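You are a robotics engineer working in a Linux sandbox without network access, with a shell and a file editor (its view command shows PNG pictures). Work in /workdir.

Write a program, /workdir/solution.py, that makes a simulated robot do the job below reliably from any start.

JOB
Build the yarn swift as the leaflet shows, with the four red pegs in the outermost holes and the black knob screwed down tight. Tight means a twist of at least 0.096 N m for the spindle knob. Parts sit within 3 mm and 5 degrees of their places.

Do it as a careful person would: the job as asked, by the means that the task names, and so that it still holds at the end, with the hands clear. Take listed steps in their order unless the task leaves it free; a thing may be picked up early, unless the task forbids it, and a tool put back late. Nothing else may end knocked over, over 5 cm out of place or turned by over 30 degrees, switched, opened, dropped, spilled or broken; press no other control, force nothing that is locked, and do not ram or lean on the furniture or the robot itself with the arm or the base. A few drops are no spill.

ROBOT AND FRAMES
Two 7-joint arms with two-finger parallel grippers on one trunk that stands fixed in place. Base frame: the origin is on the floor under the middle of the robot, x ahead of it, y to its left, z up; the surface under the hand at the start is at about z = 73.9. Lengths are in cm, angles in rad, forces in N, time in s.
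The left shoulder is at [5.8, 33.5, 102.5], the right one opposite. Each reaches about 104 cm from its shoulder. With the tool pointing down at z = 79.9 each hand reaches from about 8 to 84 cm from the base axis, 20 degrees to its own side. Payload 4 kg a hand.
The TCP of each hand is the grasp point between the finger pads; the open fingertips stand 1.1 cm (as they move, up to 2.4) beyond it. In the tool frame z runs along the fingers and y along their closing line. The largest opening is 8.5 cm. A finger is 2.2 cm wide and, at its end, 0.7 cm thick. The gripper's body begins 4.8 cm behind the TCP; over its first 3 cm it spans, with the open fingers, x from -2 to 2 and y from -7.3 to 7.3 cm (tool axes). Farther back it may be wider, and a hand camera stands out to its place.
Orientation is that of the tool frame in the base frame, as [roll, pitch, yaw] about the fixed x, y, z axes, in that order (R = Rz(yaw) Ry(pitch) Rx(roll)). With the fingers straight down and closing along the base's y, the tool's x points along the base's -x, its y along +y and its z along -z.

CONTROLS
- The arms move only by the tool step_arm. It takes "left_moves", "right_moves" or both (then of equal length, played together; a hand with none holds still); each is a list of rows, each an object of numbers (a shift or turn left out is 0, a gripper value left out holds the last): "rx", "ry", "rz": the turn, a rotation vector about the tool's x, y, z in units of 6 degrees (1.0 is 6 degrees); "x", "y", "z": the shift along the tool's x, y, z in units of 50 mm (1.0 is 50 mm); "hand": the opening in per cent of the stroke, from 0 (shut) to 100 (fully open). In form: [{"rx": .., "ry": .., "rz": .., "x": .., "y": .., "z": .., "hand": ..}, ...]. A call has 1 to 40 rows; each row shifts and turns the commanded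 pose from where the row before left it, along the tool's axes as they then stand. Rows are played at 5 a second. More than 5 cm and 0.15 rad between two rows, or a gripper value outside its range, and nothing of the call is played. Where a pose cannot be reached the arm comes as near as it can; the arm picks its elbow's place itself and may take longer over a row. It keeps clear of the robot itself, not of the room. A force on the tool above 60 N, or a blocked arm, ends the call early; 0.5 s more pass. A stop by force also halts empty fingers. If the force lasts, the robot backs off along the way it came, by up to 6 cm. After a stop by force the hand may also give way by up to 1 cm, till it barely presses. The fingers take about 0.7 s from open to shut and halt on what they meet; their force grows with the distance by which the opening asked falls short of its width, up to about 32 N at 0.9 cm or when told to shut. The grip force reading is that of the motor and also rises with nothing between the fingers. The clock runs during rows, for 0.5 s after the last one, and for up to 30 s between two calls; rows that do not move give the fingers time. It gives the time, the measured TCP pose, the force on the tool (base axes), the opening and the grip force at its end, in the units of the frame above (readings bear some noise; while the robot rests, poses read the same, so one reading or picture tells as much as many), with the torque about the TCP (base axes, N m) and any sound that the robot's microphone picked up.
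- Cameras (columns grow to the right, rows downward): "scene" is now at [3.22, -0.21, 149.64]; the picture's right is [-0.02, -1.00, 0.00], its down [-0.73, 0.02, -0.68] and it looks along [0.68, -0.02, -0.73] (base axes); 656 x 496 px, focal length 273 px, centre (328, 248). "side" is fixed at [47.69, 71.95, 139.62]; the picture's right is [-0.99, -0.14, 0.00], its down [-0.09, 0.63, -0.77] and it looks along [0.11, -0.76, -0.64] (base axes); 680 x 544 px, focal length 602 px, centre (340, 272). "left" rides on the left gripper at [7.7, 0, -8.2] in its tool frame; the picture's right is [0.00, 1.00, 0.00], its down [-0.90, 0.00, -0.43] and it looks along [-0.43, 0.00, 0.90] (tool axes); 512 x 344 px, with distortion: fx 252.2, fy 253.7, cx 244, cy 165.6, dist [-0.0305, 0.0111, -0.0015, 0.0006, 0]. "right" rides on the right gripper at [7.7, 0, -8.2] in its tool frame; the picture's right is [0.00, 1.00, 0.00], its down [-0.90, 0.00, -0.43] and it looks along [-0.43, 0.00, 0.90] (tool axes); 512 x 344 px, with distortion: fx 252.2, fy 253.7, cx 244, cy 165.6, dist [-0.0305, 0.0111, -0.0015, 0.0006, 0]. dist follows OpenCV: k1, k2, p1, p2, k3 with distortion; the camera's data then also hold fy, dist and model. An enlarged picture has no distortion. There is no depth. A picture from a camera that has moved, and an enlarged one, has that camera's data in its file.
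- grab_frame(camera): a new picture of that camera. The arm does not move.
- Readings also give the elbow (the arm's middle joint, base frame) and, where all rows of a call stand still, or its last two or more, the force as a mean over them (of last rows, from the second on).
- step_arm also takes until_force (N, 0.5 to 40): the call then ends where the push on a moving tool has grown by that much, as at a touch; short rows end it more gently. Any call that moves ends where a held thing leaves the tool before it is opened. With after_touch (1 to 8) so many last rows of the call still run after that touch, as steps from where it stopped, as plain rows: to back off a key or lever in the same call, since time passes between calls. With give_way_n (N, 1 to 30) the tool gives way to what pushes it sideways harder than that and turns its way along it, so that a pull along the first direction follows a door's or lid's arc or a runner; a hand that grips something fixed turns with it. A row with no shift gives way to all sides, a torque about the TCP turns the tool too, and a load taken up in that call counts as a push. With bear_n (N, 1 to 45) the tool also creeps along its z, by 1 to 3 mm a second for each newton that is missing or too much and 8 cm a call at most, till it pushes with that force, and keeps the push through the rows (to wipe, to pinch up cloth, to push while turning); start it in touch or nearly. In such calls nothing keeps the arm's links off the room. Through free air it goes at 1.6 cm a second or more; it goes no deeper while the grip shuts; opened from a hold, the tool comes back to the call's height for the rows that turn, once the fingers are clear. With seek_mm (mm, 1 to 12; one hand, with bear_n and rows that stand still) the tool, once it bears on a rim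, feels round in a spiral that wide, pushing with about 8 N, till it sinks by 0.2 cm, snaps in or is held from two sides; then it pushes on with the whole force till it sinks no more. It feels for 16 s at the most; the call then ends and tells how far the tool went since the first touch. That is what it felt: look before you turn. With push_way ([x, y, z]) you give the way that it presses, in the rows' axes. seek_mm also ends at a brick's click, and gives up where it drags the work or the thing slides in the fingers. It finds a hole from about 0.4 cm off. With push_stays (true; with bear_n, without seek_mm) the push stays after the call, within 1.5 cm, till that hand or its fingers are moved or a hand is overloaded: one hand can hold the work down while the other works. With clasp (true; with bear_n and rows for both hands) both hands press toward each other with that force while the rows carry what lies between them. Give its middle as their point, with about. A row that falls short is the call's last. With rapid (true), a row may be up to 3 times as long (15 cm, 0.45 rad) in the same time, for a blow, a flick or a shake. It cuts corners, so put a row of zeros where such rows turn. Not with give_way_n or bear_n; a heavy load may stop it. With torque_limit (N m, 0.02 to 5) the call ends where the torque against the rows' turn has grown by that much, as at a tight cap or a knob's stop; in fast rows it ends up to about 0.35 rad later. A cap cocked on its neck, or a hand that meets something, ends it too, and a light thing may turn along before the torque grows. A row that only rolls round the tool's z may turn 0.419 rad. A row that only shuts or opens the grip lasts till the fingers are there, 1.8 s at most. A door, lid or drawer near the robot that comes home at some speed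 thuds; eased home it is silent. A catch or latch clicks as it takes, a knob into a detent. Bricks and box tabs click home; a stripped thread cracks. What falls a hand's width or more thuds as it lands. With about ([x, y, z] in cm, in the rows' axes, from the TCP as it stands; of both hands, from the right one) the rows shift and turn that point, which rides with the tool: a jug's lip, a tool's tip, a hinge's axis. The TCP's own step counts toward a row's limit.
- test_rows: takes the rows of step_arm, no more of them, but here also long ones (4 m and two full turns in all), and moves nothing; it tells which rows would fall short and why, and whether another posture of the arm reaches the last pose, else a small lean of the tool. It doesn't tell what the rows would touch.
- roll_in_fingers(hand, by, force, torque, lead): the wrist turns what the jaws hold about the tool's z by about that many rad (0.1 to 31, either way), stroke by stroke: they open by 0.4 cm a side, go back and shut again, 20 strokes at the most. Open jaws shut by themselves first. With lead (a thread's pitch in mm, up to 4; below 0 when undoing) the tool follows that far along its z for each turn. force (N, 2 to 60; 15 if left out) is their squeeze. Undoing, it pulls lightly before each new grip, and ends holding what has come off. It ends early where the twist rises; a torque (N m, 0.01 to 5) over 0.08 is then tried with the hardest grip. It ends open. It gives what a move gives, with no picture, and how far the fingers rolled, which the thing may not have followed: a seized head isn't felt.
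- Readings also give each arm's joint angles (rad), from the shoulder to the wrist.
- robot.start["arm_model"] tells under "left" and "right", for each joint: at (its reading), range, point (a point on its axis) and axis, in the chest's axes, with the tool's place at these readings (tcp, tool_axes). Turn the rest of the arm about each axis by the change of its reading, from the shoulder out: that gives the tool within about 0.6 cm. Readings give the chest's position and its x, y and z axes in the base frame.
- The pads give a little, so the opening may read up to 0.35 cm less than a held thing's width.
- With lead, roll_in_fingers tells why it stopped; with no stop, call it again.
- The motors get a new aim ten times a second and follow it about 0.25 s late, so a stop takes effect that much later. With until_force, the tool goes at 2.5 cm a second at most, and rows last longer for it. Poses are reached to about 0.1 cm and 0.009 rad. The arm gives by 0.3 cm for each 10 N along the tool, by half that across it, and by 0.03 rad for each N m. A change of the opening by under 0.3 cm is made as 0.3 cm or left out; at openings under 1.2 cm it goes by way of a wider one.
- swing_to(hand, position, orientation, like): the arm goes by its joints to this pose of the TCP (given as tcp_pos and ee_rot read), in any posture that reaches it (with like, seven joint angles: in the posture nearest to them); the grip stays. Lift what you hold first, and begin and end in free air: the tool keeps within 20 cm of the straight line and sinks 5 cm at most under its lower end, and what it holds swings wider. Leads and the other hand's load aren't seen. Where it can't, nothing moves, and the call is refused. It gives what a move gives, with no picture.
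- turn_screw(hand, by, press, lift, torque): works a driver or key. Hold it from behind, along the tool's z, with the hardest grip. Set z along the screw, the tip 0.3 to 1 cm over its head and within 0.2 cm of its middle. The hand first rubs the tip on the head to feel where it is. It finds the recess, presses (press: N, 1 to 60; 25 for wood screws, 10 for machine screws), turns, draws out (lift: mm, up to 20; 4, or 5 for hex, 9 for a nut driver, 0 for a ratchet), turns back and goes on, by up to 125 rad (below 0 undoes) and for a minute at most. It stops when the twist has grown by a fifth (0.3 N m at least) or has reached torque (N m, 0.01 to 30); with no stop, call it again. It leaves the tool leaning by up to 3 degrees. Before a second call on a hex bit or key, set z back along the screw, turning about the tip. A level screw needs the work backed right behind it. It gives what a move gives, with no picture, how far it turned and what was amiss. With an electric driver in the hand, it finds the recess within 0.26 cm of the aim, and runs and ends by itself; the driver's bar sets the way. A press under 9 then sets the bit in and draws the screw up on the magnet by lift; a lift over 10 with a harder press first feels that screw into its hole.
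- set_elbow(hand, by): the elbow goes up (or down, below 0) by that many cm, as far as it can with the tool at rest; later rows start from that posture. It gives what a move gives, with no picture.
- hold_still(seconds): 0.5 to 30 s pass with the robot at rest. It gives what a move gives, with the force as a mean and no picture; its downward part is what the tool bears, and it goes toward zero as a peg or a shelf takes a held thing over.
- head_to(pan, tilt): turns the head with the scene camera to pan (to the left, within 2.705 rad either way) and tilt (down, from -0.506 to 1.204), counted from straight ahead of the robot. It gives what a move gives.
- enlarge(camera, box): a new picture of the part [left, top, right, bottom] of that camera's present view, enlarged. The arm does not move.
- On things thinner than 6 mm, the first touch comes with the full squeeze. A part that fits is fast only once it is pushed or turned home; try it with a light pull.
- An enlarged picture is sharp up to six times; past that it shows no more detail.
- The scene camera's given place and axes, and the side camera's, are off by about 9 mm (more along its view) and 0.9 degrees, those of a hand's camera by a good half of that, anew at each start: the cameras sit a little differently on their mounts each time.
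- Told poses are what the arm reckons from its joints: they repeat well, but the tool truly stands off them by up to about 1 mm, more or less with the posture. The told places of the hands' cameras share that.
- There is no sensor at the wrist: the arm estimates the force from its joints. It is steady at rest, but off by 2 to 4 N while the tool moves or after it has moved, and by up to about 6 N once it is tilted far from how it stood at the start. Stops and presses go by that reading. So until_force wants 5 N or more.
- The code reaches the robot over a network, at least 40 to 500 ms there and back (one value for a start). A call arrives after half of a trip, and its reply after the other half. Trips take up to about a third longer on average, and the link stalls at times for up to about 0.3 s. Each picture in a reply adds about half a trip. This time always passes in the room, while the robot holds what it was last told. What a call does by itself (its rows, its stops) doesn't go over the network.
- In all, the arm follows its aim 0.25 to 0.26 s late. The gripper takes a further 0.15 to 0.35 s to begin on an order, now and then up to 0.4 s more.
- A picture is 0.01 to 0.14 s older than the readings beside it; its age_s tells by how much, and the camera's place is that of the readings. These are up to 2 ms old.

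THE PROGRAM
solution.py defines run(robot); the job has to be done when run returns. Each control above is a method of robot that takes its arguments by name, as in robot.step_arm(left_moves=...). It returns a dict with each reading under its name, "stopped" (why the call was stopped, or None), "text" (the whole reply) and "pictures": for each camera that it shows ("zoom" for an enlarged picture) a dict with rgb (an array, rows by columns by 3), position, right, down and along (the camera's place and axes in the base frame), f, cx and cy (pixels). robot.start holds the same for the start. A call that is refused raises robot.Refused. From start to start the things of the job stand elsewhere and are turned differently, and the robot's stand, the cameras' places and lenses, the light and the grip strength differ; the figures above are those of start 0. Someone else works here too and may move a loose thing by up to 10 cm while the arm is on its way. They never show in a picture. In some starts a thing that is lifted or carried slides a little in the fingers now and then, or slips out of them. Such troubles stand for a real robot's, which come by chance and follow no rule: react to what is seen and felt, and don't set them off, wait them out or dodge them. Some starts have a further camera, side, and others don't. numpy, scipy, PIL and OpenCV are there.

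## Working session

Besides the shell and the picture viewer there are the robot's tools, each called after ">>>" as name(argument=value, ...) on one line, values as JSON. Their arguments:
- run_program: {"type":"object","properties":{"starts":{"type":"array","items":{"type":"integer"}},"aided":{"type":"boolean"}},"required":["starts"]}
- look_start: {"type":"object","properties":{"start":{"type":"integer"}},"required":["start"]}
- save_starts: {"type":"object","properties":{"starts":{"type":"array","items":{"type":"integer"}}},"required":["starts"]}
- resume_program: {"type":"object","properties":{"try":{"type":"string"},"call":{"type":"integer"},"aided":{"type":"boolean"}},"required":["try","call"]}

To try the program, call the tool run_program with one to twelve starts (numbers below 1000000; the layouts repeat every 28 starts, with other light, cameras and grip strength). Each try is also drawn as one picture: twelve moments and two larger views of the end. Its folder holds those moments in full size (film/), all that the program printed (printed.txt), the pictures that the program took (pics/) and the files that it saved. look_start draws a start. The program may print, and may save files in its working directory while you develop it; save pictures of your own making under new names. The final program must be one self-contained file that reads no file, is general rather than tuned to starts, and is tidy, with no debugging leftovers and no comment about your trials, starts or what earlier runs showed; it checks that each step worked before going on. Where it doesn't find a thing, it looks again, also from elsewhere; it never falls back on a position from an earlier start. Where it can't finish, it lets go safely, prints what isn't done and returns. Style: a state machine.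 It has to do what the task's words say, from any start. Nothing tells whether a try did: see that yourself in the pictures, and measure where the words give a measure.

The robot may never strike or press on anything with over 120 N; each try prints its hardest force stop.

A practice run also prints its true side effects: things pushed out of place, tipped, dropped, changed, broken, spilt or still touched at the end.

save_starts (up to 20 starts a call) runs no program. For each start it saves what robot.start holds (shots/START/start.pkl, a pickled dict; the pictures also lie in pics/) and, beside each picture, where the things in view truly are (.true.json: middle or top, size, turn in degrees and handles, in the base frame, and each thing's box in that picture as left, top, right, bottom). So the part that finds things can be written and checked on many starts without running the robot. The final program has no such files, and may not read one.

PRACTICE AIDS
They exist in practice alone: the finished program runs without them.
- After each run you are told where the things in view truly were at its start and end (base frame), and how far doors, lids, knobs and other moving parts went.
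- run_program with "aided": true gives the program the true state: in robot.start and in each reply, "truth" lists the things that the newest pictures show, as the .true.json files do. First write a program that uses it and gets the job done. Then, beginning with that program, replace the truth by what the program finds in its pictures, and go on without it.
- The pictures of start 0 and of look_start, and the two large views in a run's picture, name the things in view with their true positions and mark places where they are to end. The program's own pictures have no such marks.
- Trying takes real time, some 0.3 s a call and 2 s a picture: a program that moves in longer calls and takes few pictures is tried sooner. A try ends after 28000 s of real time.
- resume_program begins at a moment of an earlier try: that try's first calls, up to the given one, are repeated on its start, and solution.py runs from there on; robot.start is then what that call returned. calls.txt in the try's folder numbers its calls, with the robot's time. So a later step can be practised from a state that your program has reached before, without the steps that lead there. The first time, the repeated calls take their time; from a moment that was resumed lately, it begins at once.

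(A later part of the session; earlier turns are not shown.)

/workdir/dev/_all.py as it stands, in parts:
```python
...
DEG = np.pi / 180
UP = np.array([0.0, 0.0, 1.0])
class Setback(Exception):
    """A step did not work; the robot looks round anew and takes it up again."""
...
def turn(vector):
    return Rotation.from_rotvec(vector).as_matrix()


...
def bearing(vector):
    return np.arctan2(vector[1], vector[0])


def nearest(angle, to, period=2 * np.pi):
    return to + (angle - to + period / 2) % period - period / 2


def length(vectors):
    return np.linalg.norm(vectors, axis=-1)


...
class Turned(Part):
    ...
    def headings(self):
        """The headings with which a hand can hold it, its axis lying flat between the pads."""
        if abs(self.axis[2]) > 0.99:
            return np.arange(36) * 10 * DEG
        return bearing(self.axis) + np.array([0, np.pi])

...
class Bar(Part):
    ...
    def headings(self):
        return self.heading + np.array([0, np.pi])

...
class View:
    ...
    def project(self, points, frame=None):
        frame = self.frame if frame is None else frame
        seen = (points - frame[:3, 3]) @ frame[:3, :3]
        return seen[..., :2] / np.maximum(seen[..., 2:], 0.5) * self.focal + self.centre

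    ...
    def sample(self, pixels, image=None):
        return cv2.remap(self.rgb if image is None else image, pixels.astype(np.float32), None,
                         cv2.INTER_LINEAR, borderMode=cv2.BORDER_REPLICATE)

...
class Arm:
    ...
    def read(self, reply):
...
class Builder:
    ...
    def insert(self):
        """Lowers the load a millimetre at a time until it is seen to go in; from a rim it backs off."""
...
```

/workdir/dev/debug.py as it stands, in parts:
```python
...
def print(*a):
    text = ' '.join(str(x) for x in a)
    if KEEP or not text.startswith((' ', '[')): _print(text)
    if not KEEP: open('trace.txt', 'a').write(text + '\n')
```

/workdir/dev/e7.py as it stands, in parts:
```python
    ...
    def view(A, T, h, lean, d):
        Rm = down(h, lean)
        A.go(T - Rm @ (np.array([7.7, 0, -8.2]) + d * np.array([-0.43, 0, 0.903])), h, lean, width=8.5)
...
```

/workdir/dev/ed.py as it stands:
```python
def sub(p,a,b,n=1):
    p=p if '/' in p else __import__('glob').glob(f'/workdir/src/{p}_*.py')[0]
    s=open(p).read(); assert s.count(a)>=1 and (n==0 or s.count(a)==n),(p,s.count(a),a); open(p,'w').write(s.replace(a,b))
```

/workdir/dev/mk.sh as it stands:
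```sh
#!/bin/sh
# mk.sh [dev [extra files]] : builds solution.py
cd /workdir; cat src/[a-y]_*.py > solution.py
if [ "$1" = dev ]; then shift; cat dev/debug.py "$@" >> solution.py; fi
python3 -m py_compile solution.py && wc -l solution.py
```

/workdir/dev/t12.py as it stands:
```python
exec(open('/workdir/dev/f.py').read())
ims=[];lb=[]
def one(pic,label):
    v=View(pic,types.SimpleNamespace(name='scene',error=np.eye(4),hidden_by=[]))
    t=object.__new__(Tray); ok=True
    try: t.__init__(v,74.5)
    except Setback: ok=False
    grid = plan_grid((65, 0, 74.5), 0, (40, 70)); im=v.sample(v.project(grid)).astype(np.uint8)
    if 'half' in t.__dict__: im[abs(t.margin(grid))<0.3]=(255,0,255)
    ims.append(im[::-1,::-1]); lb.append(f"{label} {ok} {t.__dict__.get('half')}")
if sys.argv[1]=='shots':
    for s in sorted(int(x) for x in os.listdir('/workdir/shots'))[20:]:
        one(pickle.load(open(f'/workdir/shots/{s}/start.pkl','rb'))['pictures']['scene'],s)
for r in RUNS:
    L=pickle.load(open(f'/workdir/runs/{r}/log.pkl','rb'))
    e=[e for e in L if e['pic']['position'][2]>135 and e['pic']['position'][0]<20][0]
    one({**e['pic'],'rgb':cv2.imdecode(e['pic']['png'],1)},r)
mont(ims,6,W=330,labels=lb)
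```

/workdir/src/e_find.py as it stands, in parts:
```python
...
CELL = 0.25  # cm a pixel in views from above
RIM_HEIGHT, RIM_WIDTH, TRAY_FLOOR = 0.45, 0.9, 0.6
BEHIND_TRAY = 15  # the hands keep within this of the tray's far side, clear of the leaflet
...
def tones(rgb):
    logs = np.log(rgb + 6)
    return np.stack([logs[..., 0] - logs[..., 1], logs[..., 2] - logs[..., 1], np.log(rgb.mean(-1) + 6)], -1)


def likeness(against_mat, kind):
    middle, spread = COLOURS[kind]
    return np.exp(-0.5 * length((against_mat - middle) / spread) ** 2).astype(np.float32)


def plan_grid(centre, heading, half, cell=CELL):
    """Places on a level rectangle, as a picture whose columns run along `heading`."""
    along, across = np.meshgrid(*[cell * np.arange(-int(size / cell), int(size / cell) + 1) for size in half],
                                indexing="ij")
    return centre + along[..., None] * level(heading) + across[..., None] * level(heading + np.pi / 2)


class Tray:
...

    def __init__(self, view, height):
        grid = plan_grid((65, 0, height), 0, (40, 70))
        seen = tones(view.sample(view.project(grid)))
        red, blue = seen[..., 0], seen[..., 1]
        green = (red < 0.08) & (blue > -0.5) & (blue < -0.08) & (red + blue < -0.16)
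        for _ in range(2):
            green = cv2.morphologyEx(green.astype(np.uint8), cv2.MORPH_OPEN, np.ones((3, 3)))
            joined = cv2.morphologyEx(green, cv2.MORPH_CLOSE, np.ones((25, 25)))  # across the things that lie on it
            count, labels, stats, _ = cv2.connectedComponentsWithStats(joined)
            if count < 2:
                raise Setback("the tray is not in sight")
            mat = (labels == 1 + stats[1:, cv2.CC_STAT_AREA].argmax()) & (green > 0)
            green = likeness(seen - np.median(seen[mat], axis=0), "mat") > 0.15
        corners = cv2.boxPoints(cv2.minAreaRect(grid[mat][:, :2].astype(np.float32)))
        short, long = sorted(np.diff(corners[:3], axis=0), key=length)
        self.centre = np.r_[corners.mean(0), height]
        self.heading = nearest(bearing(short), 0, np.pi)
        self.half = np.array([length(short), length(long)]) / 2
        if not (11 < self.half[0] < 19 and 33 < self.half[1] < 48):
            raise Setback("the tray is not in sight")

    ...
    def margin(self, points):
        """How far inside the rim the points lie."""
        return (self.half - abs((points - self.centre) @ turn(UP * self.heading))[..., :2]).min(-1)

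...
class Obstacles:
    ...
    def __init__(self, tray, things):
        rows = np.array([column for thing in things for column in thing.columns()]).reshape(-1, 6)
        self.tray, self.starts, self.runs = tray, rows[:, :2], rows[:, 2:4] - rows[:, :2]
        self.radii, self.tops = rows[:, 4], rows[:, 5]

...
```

View /workdir/dev/m.png

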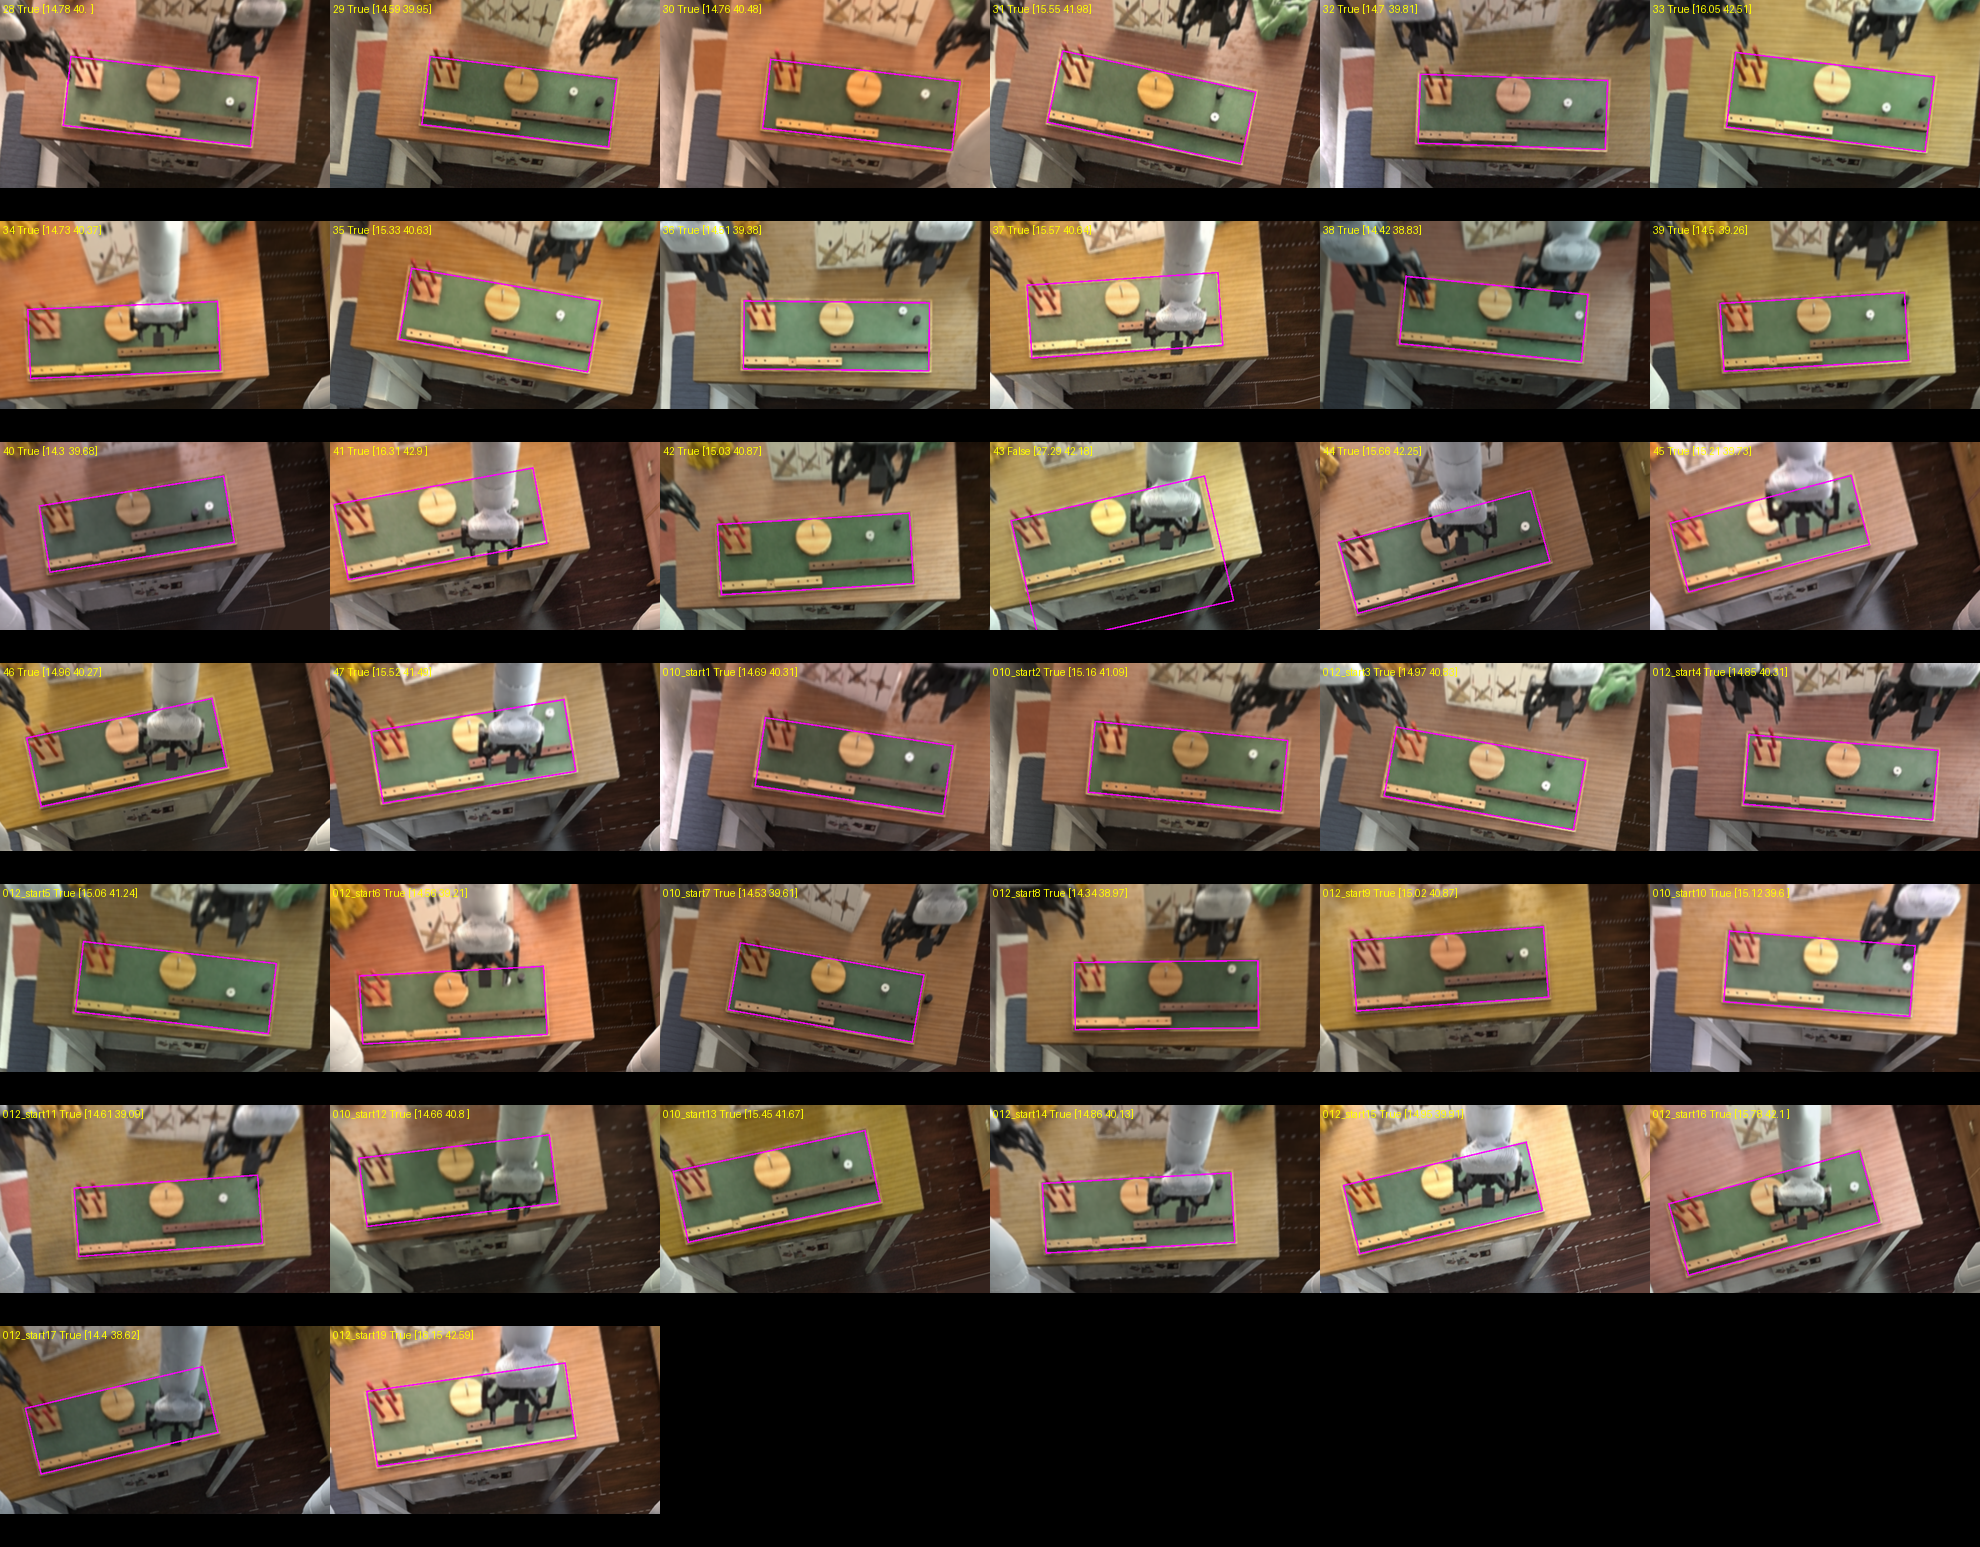

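```bash
cd /workdir && cat > /tmp/e.py <<'E'
import sys; sys.path.insert(0,'/workdir/dev')
from ed import sub
s=open('/workdir/src/e_find.py').read()
a,b=s.index('    def __init__(self, view, height):'),s.index('        corners = cv2.boxPoints')
s=s[:a]+'''    def __init__(self, view, height):
        grid, offsets = plan_grid((65, 0, height), 0, (40, 85)), plan_grid(np.zeros(3), 0, (45, 45))
        seen = tones(view.sample(view.project(grid)))
        red, blue = seen[..., 0], seen[..., 1]
        green = (red < 0.08) & (blue > -0.5) & (blue < -0.08) & (red + blue < -0.16)
        self.half, headings = np.array(TRAY_HALF), np.arange(-40, 41, 2) * DEG
        margins = ((self.half - abs(offsets @ turn(UP * heading))[..., :2]).min(-1) for heading in headings)
        stencils = [np.clip(0.5 + margin / 6, 0, 1).astype(np.float32) for margin in margins]
        for _ in range(2):
            green = cv2.morphologyEx(green.astype(np.float32), cv2.MORPH_OPEN, np.ones((3, 3)))
            cover = np.array([cv2.filter2D(green, -1, stencil, borderType=cv2.BORDER_CONSTANT) for stencil in stencils])
            way, *peak = np.unravel_index(cover.argmax(), cover.shape)
            self.centre, self.heading = grid[tuple(peak)], headings[way]
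            mat = (green > 0) & (self.margin(grid) > -3.5)
            if not mat.any():
                raise Setback("the tray is not in sight")
            green = likeness(seen - np.median(seen[mat], axis=0), "mat") > 0.15
'''+s[b:]
open('/workdir/src/e_find.py','w').write(s)
sub('e','''        if not (11 < self.half[0] < 19 and 33 < self.half[1] < 48):
''','''        if max(abs(self.half / TRAY_HALF - 1)) > 0.15:
''')
sub('e','RIM_HEIGHT, RIM_WIDTH, TRAY_FLOOR = 0.45, 0.9, 0.6','TRAY_HALF, RIM_HEIGHT, RIM_WIDTH, TRAY_FLOOR = (15.0, 40.5), 0.45, 0.9, 0.6')
E
python3 /tmp/e.py; sed -i 's/\[20:\]:/:/' dev/t12.py; cat >> dev/t12.py <<'E'
print('\n'.join(lb))
E
sed -i "s/lb.append(f\"{label} {ok} {t.__dict__.get('half')}\")/lb.append(f\"{label} {ok} {t.__dict__.get('half')} {np.median(tones(im[t.margin(grid)>1].astype(float)),axis=0)}\")/" dev/t12.py; time python3 dev/t12.py shots
```

```text
0 True [14.89 40.15] [-0.12 -0.29  4.58]
1 True [14.69 40.31] [-0.06 -0.23  4.49]
2 True [15.16 41.09] [-0.1  -0.32  4.48]
3 True [14.97 40.83] [-0.17 -0.29  4.77]
4 True [14.85 40.31] [-0.12 -0.18  4.76]
5 True [15.04 41.25] [-0.24 -0.3   4.53]
6 True [14.56 39.21] [-0.06 -0.31  4.72]
7 True [14.53 39.61] [-0.16 -0.23  4.37]
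8 True [14.34 38.97] [-0.15 -0.28  4.43]
9 True [15.02 40.87] [-0.07 -0.29  4.51]
10 True [15.12 39.6 ] [-0.1  -0.14  4.84]
11 True [14.61 39.09] [-0.14 -0.24  4.6 ]
12 True [14.66 40.8 ] [-0.06 -0.29  4.56]
13 True [15.45 41.67] [-0.16 -0.27  4.59]
14 True [14.86 40.13] [-0.07 -0.22  4.69]
15 True [14.95 39.91] [-0.03 -0.18  4.82]
16 True [15.78 42.1 ] [-0.11 -0.27  4.71]
17 True [14.4  38.62] [-0.07 -0.16  4.46]
18 True [14.35 39.16] [-0.04 -0.21  4.53]
19 True [16.06 42.56] [-0.01 -0.21  4.94]
28 True [14.78 40.  ] [-0.02 -0.26  4.7 ]
29 True [14.59 39.95] [-0.13 -0.31  4.55]
30 True [14.76 40.48] [ 0.   -0.34  4.54]
31 True [15.54 42.  ] [-0.09 -0.3   4.72]
32 True [14.7  39.81] [-0.12 -0.2   4.63]
33 True [15.97 42.48] [-0.23 -0.35  4.84]
34 True [14.73 40.37] [-0.08 -0.3   4.69]
35 True [15.33 40.63] [-0.12 -0.34  4.85]
36 True [14.51 39.38] [-0.21 -0.25  4.84]
37 True [15.57 40.64] [ 0.01 -0.28  4.98]
38 True [14.42 38.83] [-0.23 -0.27  4.54]
39 True [14.5  39.26] [-0.18 -0.31  4.68]
40 True [14.3  39.68] [-0.1  -0.11  4.48]
41 True [16.23 42.73] [ 0.03 -0.24  4.91]
42 True [15.03 40.87] [-0.23 -0.32  4.57]
43 True [15.26 40.59] [-0.07 -0.24  4.79]
44 True [15.66 42.25] [-0.11 -0.17  4.49]
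45 True [15.21 39.73] [ 0.   -0.19  4.84]
46 True [14.96 40.27] [ 0.01 -0.23  4.58]
47 True [15.52 41.49] [-0.03 -0.21  4.88]
010_start1 True [14.69 40.31] [-0.06 -0.23  4.49]
010_start2 True [15.16 41.09] [-0.1  -0.32  4.48]
012_start3 True [14.97 40.83] [-0.17 -0.29  4.77]
012_start4 True [14.85 40.31] [-0.12 -0.18  4.76]
012_start5 True [15.04 41.25] [-0.24 -0.3   4.53]
012_start6 True [14.56 39.21] [-0.06 -0.31  4.72]
010_start7 True [14.53 39.61] [-0.16 -0.23  4.37]
012_start8 True [14.34 38.97] [-0.15 -0.28  4.43]
012_start9 True [15.02 40.87] [-0.07 -0.29  4.51]
010_start10 True [15.12 39.6 ] [-0.1  -0.14  4.84]
012_start11 True [14.61 39.09] [-0.14 -0.24  4.6 ]
010_start12 True [14.66 40.8 ] [-0.06 -0.29  4.56]
010_start13 True [15.45 41.67] [-0.16 -0.27  4.59]
012_start14 True [14.86 40.13] [-0.07 -0.22  4.69]
012_start15 True [14.95 39.91] [-0.03 -0.18  4.82]
012_start16 True [15.78 42.1 ] [-0.11 -0.27  4.71]
012_start17 True [14.4  38.62] [-0.07 -0.16  4.46]
012_start19 True [16.06 42.56] [-0.01 -0.21  4.94]
real	1m30.353s
user	1m12.882s
sys	0m16.489s
```

```bash
cd /workdir && cat > /tmp/e.py <<'E'
s=open('/workdir/src/e_find.py').read()
a,b=s.index('    def __init__(self, view, height):'),s.index('        corners = cv2.boxPoints')
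s=s[:a]+'''    def __init__(self, view, height):
        grid, offsets = plan_grid((65, 0, height), 0, (40, 85)), plan_grid(np.zeros(3), 0, (50, 50))
        seen = tones(view.sample(view.project(grid)))
        self.half, best = np.array(TRAY_HALF), -np.inf
        for heading in np.arange(-40, 41, 2) * DEG:  # the mat is less red than the table round it
            margin = (self.half - abs(offsets @ turn(UP * heading))[..., :2]).min(-1)
            inner, outer = margin > 0, (margin < 0) & (margin > -5)
            contrast = cv2.filter2D(seen[..., 0], -1, outer / outer.sum() - inner / inner.sum())
            if contrast.max() > best:
                best, self.centre, self.heading = contrast.max(), grid.reshape(-1, 3)[contrast.argmax()], heading
        green = likeness(seen - np.median(seen[self.margin(grid) > 0], axis=0), "mat") * (self.margin(grid) > -3.5)
        mat = cv2.morphologyEx(green, cv2.MORPH_OPEN, np.ones((3, 3))) > 0.15
        if not mat.any():
            raise Setback("the tray is not in sight")
'''+s[b:]
open('/workdir/src/e_find.py','w').write(s)
E
python3 /tmp/e.py; python3 dev/t12.py shots | cut -c1-32 | paste - - - -
```

```text
0 True [14.98 40.18] [-0.12 -0.2	1 True [14.77 40.41] [-0.06 -0.2	2 True [15.18 41.13] [-0.1  -0.3	3 True [15.01 40.9 ] [-0.17 -0.2
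4 True [14.93 40.33] [-0.12 -0.1	5 True [15.09 41.27] [-0.24 -0.3	6 True [14.71 39.3 ] [-0.06 -0.3	7 True [14.56 39.65] [-0.16 -0.2
8 True [14.5  38.88] [-0.15 -0.2	9 True [15.08 40.93] [-0.07 -0.2	10 True [15.36 39.72] [-0.1  -0.	11 True [14.67 39.16] [-0.14 -0.
12 True [16.91 41.09] [-0.05 -0.	13 True [15.54 41.7 ] [-0.16 -0.	14 True [15.54 40.43] [-0.07 -0.	15 True [17.14 40.48] [-0.02 -0.
16 True [16.21 40.81] [-0.11 -0.	17 True [15.44 38.93] [-0.07 -0.	18 True [14.75 39.44] [-0.04 -0.	19 True [16.5  41.58] [-0.01 -0.
28 True [14.96 40.32] [-0.02 -0.	29 True [14.66 39.98] [-0.13 -0.	30 True [14.89 40.51] [ 0.   -0.	31 True [15.64 42.03] [-0.09 -0.
32 True [14.78 39.86] [-0.12 -0.	33 True [15.98 39.02] [-0.23 -0.	34 True [15.   40.48] [-0.08 -0.	35 True [15.39 40.68] [-0.12 -0.
36 True [14.54 39.4 ] [-0.21 -0.	37 True [15.74 40.88] [ 0.01 -0.	38 True [14.55 38.96] [-0.23 -0.	39 True [14.58 39.36] [-0.18 -0.
40 True [14.38 39.78] [-0.1  -0.	41 True [16.77 42.5 ] [ 0.03 -0.	42 True [15.1  40.88] [-0.23 -0.	43 True [16.24 40.99] [-0.07 -0.
44 True [15.76 40.9 ] [-0.11 -0.	45 True [15.95 40.23] [ 0.01 -0.	46 True [17.02 40.59] [ 0.02 -0.	47 True [16.51 40.89] [-0.03 -0.
010_start1 True [14.77 40.41] [-	010_start2 True [15.18 41.13] [-	012_start3 True [15.01 40.9 ] [-	012_start4 True [14.93 40.33] [-
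012_start5 True [15.09 41.27] [-	012_start6 True [14.71 39.3 ] [-	010_start7 True [14.56 39.65] [-	012_start8 True [14.5  38.88] [-
012_start9 True [15.08 40.93] [-	010_start10 True [15.36 39.72] [	012_start11 True [14.67 39.16] [	010_start12 True [16.91 41.09] [
010_start13 True [15.54 41.7 ] [	012_start14 True [15.54 40.43] [	012_start15 True [17.14 40.48] [	012_start16 True [16.21 40.81] [
012_start17 True [15.44 38.93] [	012_start19 True [16.5  41.58] [		
```

```bash
cd /workdir && cat > /tmp/e.py <<'E'
s=open('/workdir/src/e_find.py').read()
a,b=s.index('        green = likeness(seen - np.median(seen[self'),s.index('        if max(abs(self.half / TRAY')
s=s[:a]+'''        mat = self.margin(grid) > 0
        for _ in range(3):
            green = likeness(seen - np.median(seen[mat], axis=0), "mat") * (self.margin(grid) > -3)
            mat = cv2.morphologyEx(green, cv2.MORPH_OPEN, np.ones((3, 3))) > 0.2
            if not mat.any():
                raise Setback("the tray is not in sight")
            corners = cv2.boxPoints(cv2.minAreaRect(grid[mat][:, :2].astype(np.float32)))
            short, long = sorted(np.diff(corners[:3], axis=0), key=length)
            self.centre, self.heading = np.r_[corners.mean(0), height], nearest(bearing(short), 0, np.pi)
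            self.half = np.array([length(short), length(long)]) / 2
'''+s[b:]
s=s.replace('''- 1)) > 0.15:
            raise Setback("the tray is not in sight")''','''- 1)) > 0.15:
            raise Setback("the tray is not seen whole")''')
open('/workdir/src/e_find.py','w').write(s)
E
python3 /tmp/e.py; python3 dev/t12.py shots | cut -c1-32 | paste - - - - | head -10; dev/mk.sh dev
```

```text
0 True [14.86 40.1 ] [-0.12 -0.2	1 True [14.67 40.29] [-0.06 -0.2	2 True [15.16 41.04] [-0.1  -0.3	3 True [14.94 40.79] [-0.17 -0.2
4 True [14.81 40.26] [-0.12 -0.1	5 True [14.97 41.2 ] [-0.24 -0.3	6 True [14.52 39.18] [-0.06 -0.3	7 True [14.5  39.59] [-0.16 -0.2
8 True [14.38 38.62] [-0.15 -0.2	9 True [14.96 40.84] [-0.07 -0.2	10 True [15.07 39.55] [-0.1  -0.	11 True [14.55 39.09] [-0.14 -0.
12 True [14.59 40.74] [-0.06 -0.	13 True [15.43 41.63] [-0.16 -0.	14 True [14.8  40.09] [-0.07 -0.	15 True [14.85 39.87] [-0.04 -0.
16 True [15.71 42.04] [-0.11 -0.	17 True [14.26 38.58] [-0.07 -0.	18 True [14.3  39.11] [-0.04 -0.	19 True [16.01 42.38] [-0.01 -0.
28 True [14.74 39.98] [-0.02 -0.	29 True [14.55 39.93] [-0.13 -0.	30 True [14.73 40.46] [ 0.   -0.	31 True [15.5  41.93] [-0.09 -0.
32 True [14.65 39.73] [-0.12 -0.	33 True [15.85 41.73] [-0.23 -0.	34 True [14.73 40.29] [-0.08 -0.	35 True [15.31 40.58] [-0.12 -0.
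36 True [14.42 39.33] [-0.21 -0.	37 True [15.52 40.54] [ 0.01 -0.	38 True [14.29 38.81] [-0.23 -0.	39 True [14.44 39.24] [-0.18 -0.
40 True [14.25 39.68] [-0.1  -0.	41 True [16.23 42.8 ] [ 0.03 -0.	42 True [14.97 40.8 ] [-0.23 -0.	43 True [15.13 40.47] [-0.07 -0.
44 True [15.61 42.2 ] [-0.11 -0.	45 True [15.11 39.71] [ 0.   -0.	46 True [14.93 40.25] [ 0.01 -0.	47 True [15.43 41.39] [-0.03 -0.
1796 solution.py
```

>>> run_program(starts=[0,9,7,12,13,17], aided=true)

```text
start 0: the program ran to its end; ended at 1494 s after 1130 calls; force stops 0; side effects: wj peg3 on the floor; picture: runs/023_start0/film.png
truly, at the start (base frame, cm): swift foot middle [67.4, -1.4, 78.0], turned -96.0 degrees; bearing collar middle [60.8, -29.8, 75.3], turned -61.0 degrees; pale swift arm middle [50.0, 12.5, 75.4], turned 82.0 degrees; dark swift arm middle [53.6, -18.7, 75.4], turned -96.0 degrees; red swift peg middle [68.8, 33.0, 79.0], turned -96.0 degrees; red swift peg middle [74.5, 32.5, 79.0], turned -96.0 degrees; red swift peg middle [68.2, 27.3, 79.0], turned -96.0 degrees; red swift peg middle [73.9, 26.8, 79.0], turned -96.0 degrees; spindle knob middle [58.3, -34.7, 75.9], turned -104.0 degrees; green project tray middle [61.4, -0.8, 74.9], turned -96.0 degrees
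truly, at the end (base frame, cm): swift foot middle [61.4, 11.2, 78.0], turned -108.0 degrees; bearing collar middle [61.4, 11.2, 77.6], turned -82.0 degrees; pale swift arm middle [61.4, 11.2, 79.2], turned -76.0 degrees; dark swift arm middle [61.4, 11.2, 79.2], turned 13.0 degrees; red swift peg middle [70.8, -5.7, 75.4], turned -69.0 degrees; red swift peg middle [56.8, 29.8, 83.1], turned -96.0 degrees; red swift peg middle [52.9, 50.8, 0.8], turned 172.0 degrees; red swift peg middle [66.0, -7.3, 83.1], turned -101.0 degrees; spindle knob middle [61.4, 11.2, 81.6], turned 179.0 degrees
fetch: the peg 1 is not where it was
verify: the peg 1 is not seated
survey: not found: peg 3
survey: not found: peg 3
survey: not found: peg 3
survey: not found: peg 3
survey: not found: peg 3
survey: not found: peg 3
survey: not found: peg 3
survey: not found: peg 3
survey: not found: peg 3
survey: not found: peg 3
survey: not found: peg 3
Not done: seating the peg 1, seating the peg 3, seating the peg 4

start 9: the program ran to its end; ended at 212 s after 225 calls; force stops 0; side effects: none; picture: runs/023_start9/film.png
truly, at the start (base frame, cm): swift foot middle [74.4, 14.7, 77.2], turned -86.0 degrees; bearing collar middle [73.7, -16.5, 74.4], turned 155.0 degrees; pale swift arm middle [55.2, 32.4, 74.5], turned -86.0 degrees; dark swift arm middle [63.6, -4.7, 74.5], turned -86.0 degrees; red swift peg middle [70.1, 49.2, 78.2], turned -86.0 degrees; red swift peg middle [75.9, 49.5, 78.2], turned -86.0 degrees; red swift peg middle [70.5, 43.4, 78.2], turned -86.0 degrees; red swift peg middle [76.2, 43.8, 78.2], turned -86.0 degrees; spindle knob middle [71.8, -10.6, 75.1], turned 107.0 degrees
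truly, at the end (base frame, cm): swift foot middle [66.9, 25.0, 77.2], turned -87.0 degrees; bearing collar middle [73.7, -16.5, 74.4], turned 155.0 degrees; pale swift arm middle [55.2, 32.4, 74.5], turned -86.0 degrees; dark swift arm middle [63.6, -4.7, 74.5], turned -86.0 degrees; red swift peg middle [70.1, 49.2, 78.2], turned -86.0 degrees; red swift peg middle [75.9, 49.5, 78.2], turned -86.0 degrees; red swift peg middle [70.5, 43.4, 78.2], turned -86.0 degrees; red swift peg middle [76.2, 43.8, 78.2], turned -86.0 degrees; spindle knob middle [71.8, -10.6, 75.1], turned 107.0 degrees
choose: there is no way to bring the collar to its seat
choose: there is no way to bring the collar to its seat
choose: there is no way to bring the collar to its seat
choose: there is no way to bring the collar to its seat
choose: there is no way to bring the collar to its seat
choose: there is no way to bring the collar to its seat
choose: there is no way to bring the collar to its seat
choose: there is no way to bring the collar to its seat
choose: there is no way to bring the collar to its seat
choose: there is no way to bring the collar to its seat
choose: there is no way to bring the collar to its seat
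choose: there is no way to bring the collar to its seat
choose: there is no way to bring the collar to its seat
Not done: seating the collar, seating the pale, seating the dark, seating the knob, seating the peg 1, seating the peg 2, seating the peg 3, seating the peg 4, tightening the knob

start 7: the program ran to its end; ended at 1119 s after 770 calls; force stops 0; side effects: none; picture: runs/023_start7/film.png
truly, at the start (base frame, cm): swift foot middle [64.8, -2.2, 78.5], turned -100.0 degrees; bearing collar middle [60.0, -25.8, 75.8], turned 140.0 degrees; pale swift arm middle [49.3, 16.0, 75.9], turned -100.0 degrees; dark swift arm middle [50.0, -18.3, 75.9], turned -100.0 degrees; red swift peg middle [68.3, 31.6, 79.4], turned -100.0 degrees; red swift peg middle [73.9, 30.6, 79.4], turned -100.0 degrees; red swift peg middle [67.3, 26.0, 79.4], turned -100.0 degrees; red swift peg middle [72.9, 25.0, 79.4], turned -100.0 degrees; spindle knob middle [55.5, -43.8, 75.9], turned 49.0 degrees; green project tray middle [58.8, -1.2, 75.4], turned -100.0 degrees
truly, at the end (base frame, cm): swift foot middle [64.7, -2.2, 78.5], turned -103.0 degrees; bearing collar middle [64.7, -2.2, 78.0], turned 136.0 degrees; pale swift arm middle [64.7, -2.2, 79.6], turned -57.0 degrees; dark swift arm middle [64.7, -2.2, 79.7], turned -147.0 degrees; red swift peg middle [74.9, -17.9, 83.5], turned -99.0 degrees; red swift peg middle [80.7, 8.2, 82.2], turned -100.0 degrees; red swift peg middle [54.4, 13.7, 83.5], turned -100.0 degrees; red swift peg middle [68.8, 14.0, 75.9], turned 100.0 degrees; spindle knob middle [64.7, -2.2, 82.0], turned -40.0 degrees
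line_up: the peg is not in the hand
choose: there is no way to bring the peg 3 to its seat
choose: there is no way to bring the peg 3 to its seat
choose: there is no way to bring the peg 3 to its seat
choose: there is no way to bring the peg 3 to its seat
choose: there is no way to bring the peg 3 to its seat
choose: there is no way to bring the peg 3 to its seat
choose: there is no way to bring the peg 3 to its seat
choose: there is no way to bring the peg 3 to its seat
choose: there is no way to bring the peg 3 to its seat
choose: there is no way to bring the peg 3 to its seat
choose: there is no way to bring the peg 3 to its seat
choose: there is no way to bring the peg 3 to its seat
Not done: seating the peg 3, seating the peg 4

start 12: the program ran to its end; ended at 1801 s after 1072 calls; force stops 0; side effects: none; picture: runs/023_start12/film.png
truly, at the start (base frame, cm): swift foot middle [76.6, 15.4, 78.6], turned -82.0 degrees; bearing collar middle [76.8, -16.6, 75.9], turned -14.0 degrees; pale swift arm middle [56.1, 31.3, 76.0], turned -82.0 degrees; dark swift arm middle [67.5, -4.8, 76.0], turned -82.0 degrees; red swift peg middle [69.4, 49.3, 79.6], turned -82.0 degrees; red swift peg middle [75.1, 50.1, 79.6], turned -82.0 degrees; red swift peg middle [70.3, 43.6, 79.6], turned -82.0 degrees; red swift peg middle [76.0, 44.4, 79.6], turned -82.0 degrees; spindle knob middle [73.2, -10.5, 76.5], turned 112.0 degrees; green project tray middle [70.6, 14.5, 75.5], turned -82.0 degrees
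truly, at the end (base frame, cm): swift foot middle [68.1, 24.9, 78.6], turned -93.0 degrees; bearing collar middle [68.1, 24.9, 78.2], turned 22.0 degrees; pale swift arm middle [68.1, 24.9, 79.8], turned -61.0 degrees; dark swift arm middle [68.1, 24.9, 79.8], turned 27.0 degrees; red swift peg middle [63.9, 1.5, 76.0], turned -171.0 degrees; red swift peg middle [58.8, 41.7, 83.7], turned -82.0 degrees; red swift peg middle [85.3, 33.6, 83.4], turned 6.0 degrees; red swift peg middle [77.3, 8.0, 83.7], turned -81.0 degrees; spindle knob middle [68.1, 24.9, 82.3], turned 18.0 degrees
verify: the peg 2 is not seated
set_down: the peg is not in the hand
fetch: no hand can take the peg 4 where it is to go
fetch: no hand can take the peg 4 where it is to go
fetch: no hand can take the peg 4 where it is to go
fetch: no hand can take the peg 4 where it is to go
fetch: no hand can take the peg 4 where it is to go
fetch: no hand can take the peg 4 where it is to go
fetch: no hand can take the peg 4 where it is to go
fetch: no hand can take the peg 4 where it is to go
fetch: no hand can take the peg 4 where it is to go
fetch: no hand can take the peg 4 where it is to go
fetch: no hand can take the peg 4 where it is to go
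Not done: seating the peg 4

start 13: the program ran to its end; ended at 938 s after 791 calls; force stops 0; side effects: none; picture: runs/023_start13/film.png
truly, at the start (base frame, cm): swift foot middle [74.9, 20.9, 78.0], turned -78.0 degrees; bearing collar middle [77.1, -10.5, 75.1], turned 98.0 degrees; pale swift arm middle [53.0, 36.0, 75.2], turned -78.0 degrees; dark swift arm middle [67.0, -0.5, 75.2], turned -78.0 degrees; red swift peg middle [65.6, 55.4, 79.0], turned -78.0 degrees; red swift peg middle [71.4, 56.6, 79.0], turned -78.0 degrees; red swift peg middle [66.8, 49.6, 79.0], turned -78.0 degrees; red swift peg middle [72.6, 50.8, 79.0], turned -78.0 degrees; spindle knob middle [81.8, -5.4, 75.8], turned -54.0 degrees; green project tray middle [69.1, 19.7, 74.8], turned -78.0 degrees
truly, at the end (base frame, cm): swift foot middle [65.6, 31.4, 78.0], turned -87.0 degrees; bearing collar middle [65.5, 31.4, 77.5], turned 141.0 degrees; pale swift arm middle [65.6, 31.3, 79.2], turned -52.0 degrees; dark swift arm middle [65.7, 31.3, 79.2], turned 38.0 degrees; red swift peg middle [77.9, 15.8, 83.3], turned -79.0 degrees; red swift peg middle [81.2, 43.7, 83.2], turned -69.0 degrees; red swift peg middle [53.4, 46.9, 83.3], turned -78.0 degrees; red swift peg middle [50.2, 19.0, 83.2], turned -78.0 degrees; spindle knob middle [65.6, 31.4, 81.7], turned -50.0 degrees
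The yarn swift is built.

start 17: the program ran to its end; ended at 1020 s after 762 calls; force stops 0; side effects: none; picture: runs/023_start17/film.png
truly, at the start (base frame, cm): swift foot middle [70.0, 20.1, 77.6], turned -76.0 degrees; bearing collar middle [70.8, -6.3, 74.9], turned -32.0 degrees; pale swift arm middle [48.4, 33.7, 75.0], turned -76.0 degrees; dark swift arm middle [62.8, -0.5, 75.0], turned -76.0 degrees; red swift peg middle [59.8, 52.4, 78.5], turned -76.0 degrees; red swift peg middle [65.3, 53.7, 78.5], turned -76.0 degrees; red swift peg middle [61.1, 46.9, 78.5], turned -76.0 degrees; red swift peg middle [66.6, 48.3, 78.5], turned -76.0 degrees; spindle knob middle [72.6, -15.8, 75.5], turned 80.0 degrees; green project tray middle [64.1, 18.7, 74.5], turned -76.0 degrees
truly, at the end (base frame, cm): swift foot middle [69.9, 20.0, 77.6], turned -83.0 degrees; bearing collar middle [69.9, 20.0, 77.1], turned -31.0 degrees; pale swift arm middle [69.9, 20.0, 78.7], turned -41.0 degrees; dark swift arm middle [70.0, 20.0, 78.7], turned 49.0 degrees; red swift peg middle [84.1, 7.7, 82.6], turned -74.0 degrees; red swift peg middle [82.2, 34.3, 82.5], turned -67.0 degrees; red swift peg middle [55.8, 32.3, 82.6], turned -77.0 degrees; red swift peg middle [57.7, 5.8, 82.5], turned -127.0 degrees; spindle knob middle [69.9, 20.0, 81.1], turned -128.0 degrees
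The yarn swift is built.
```

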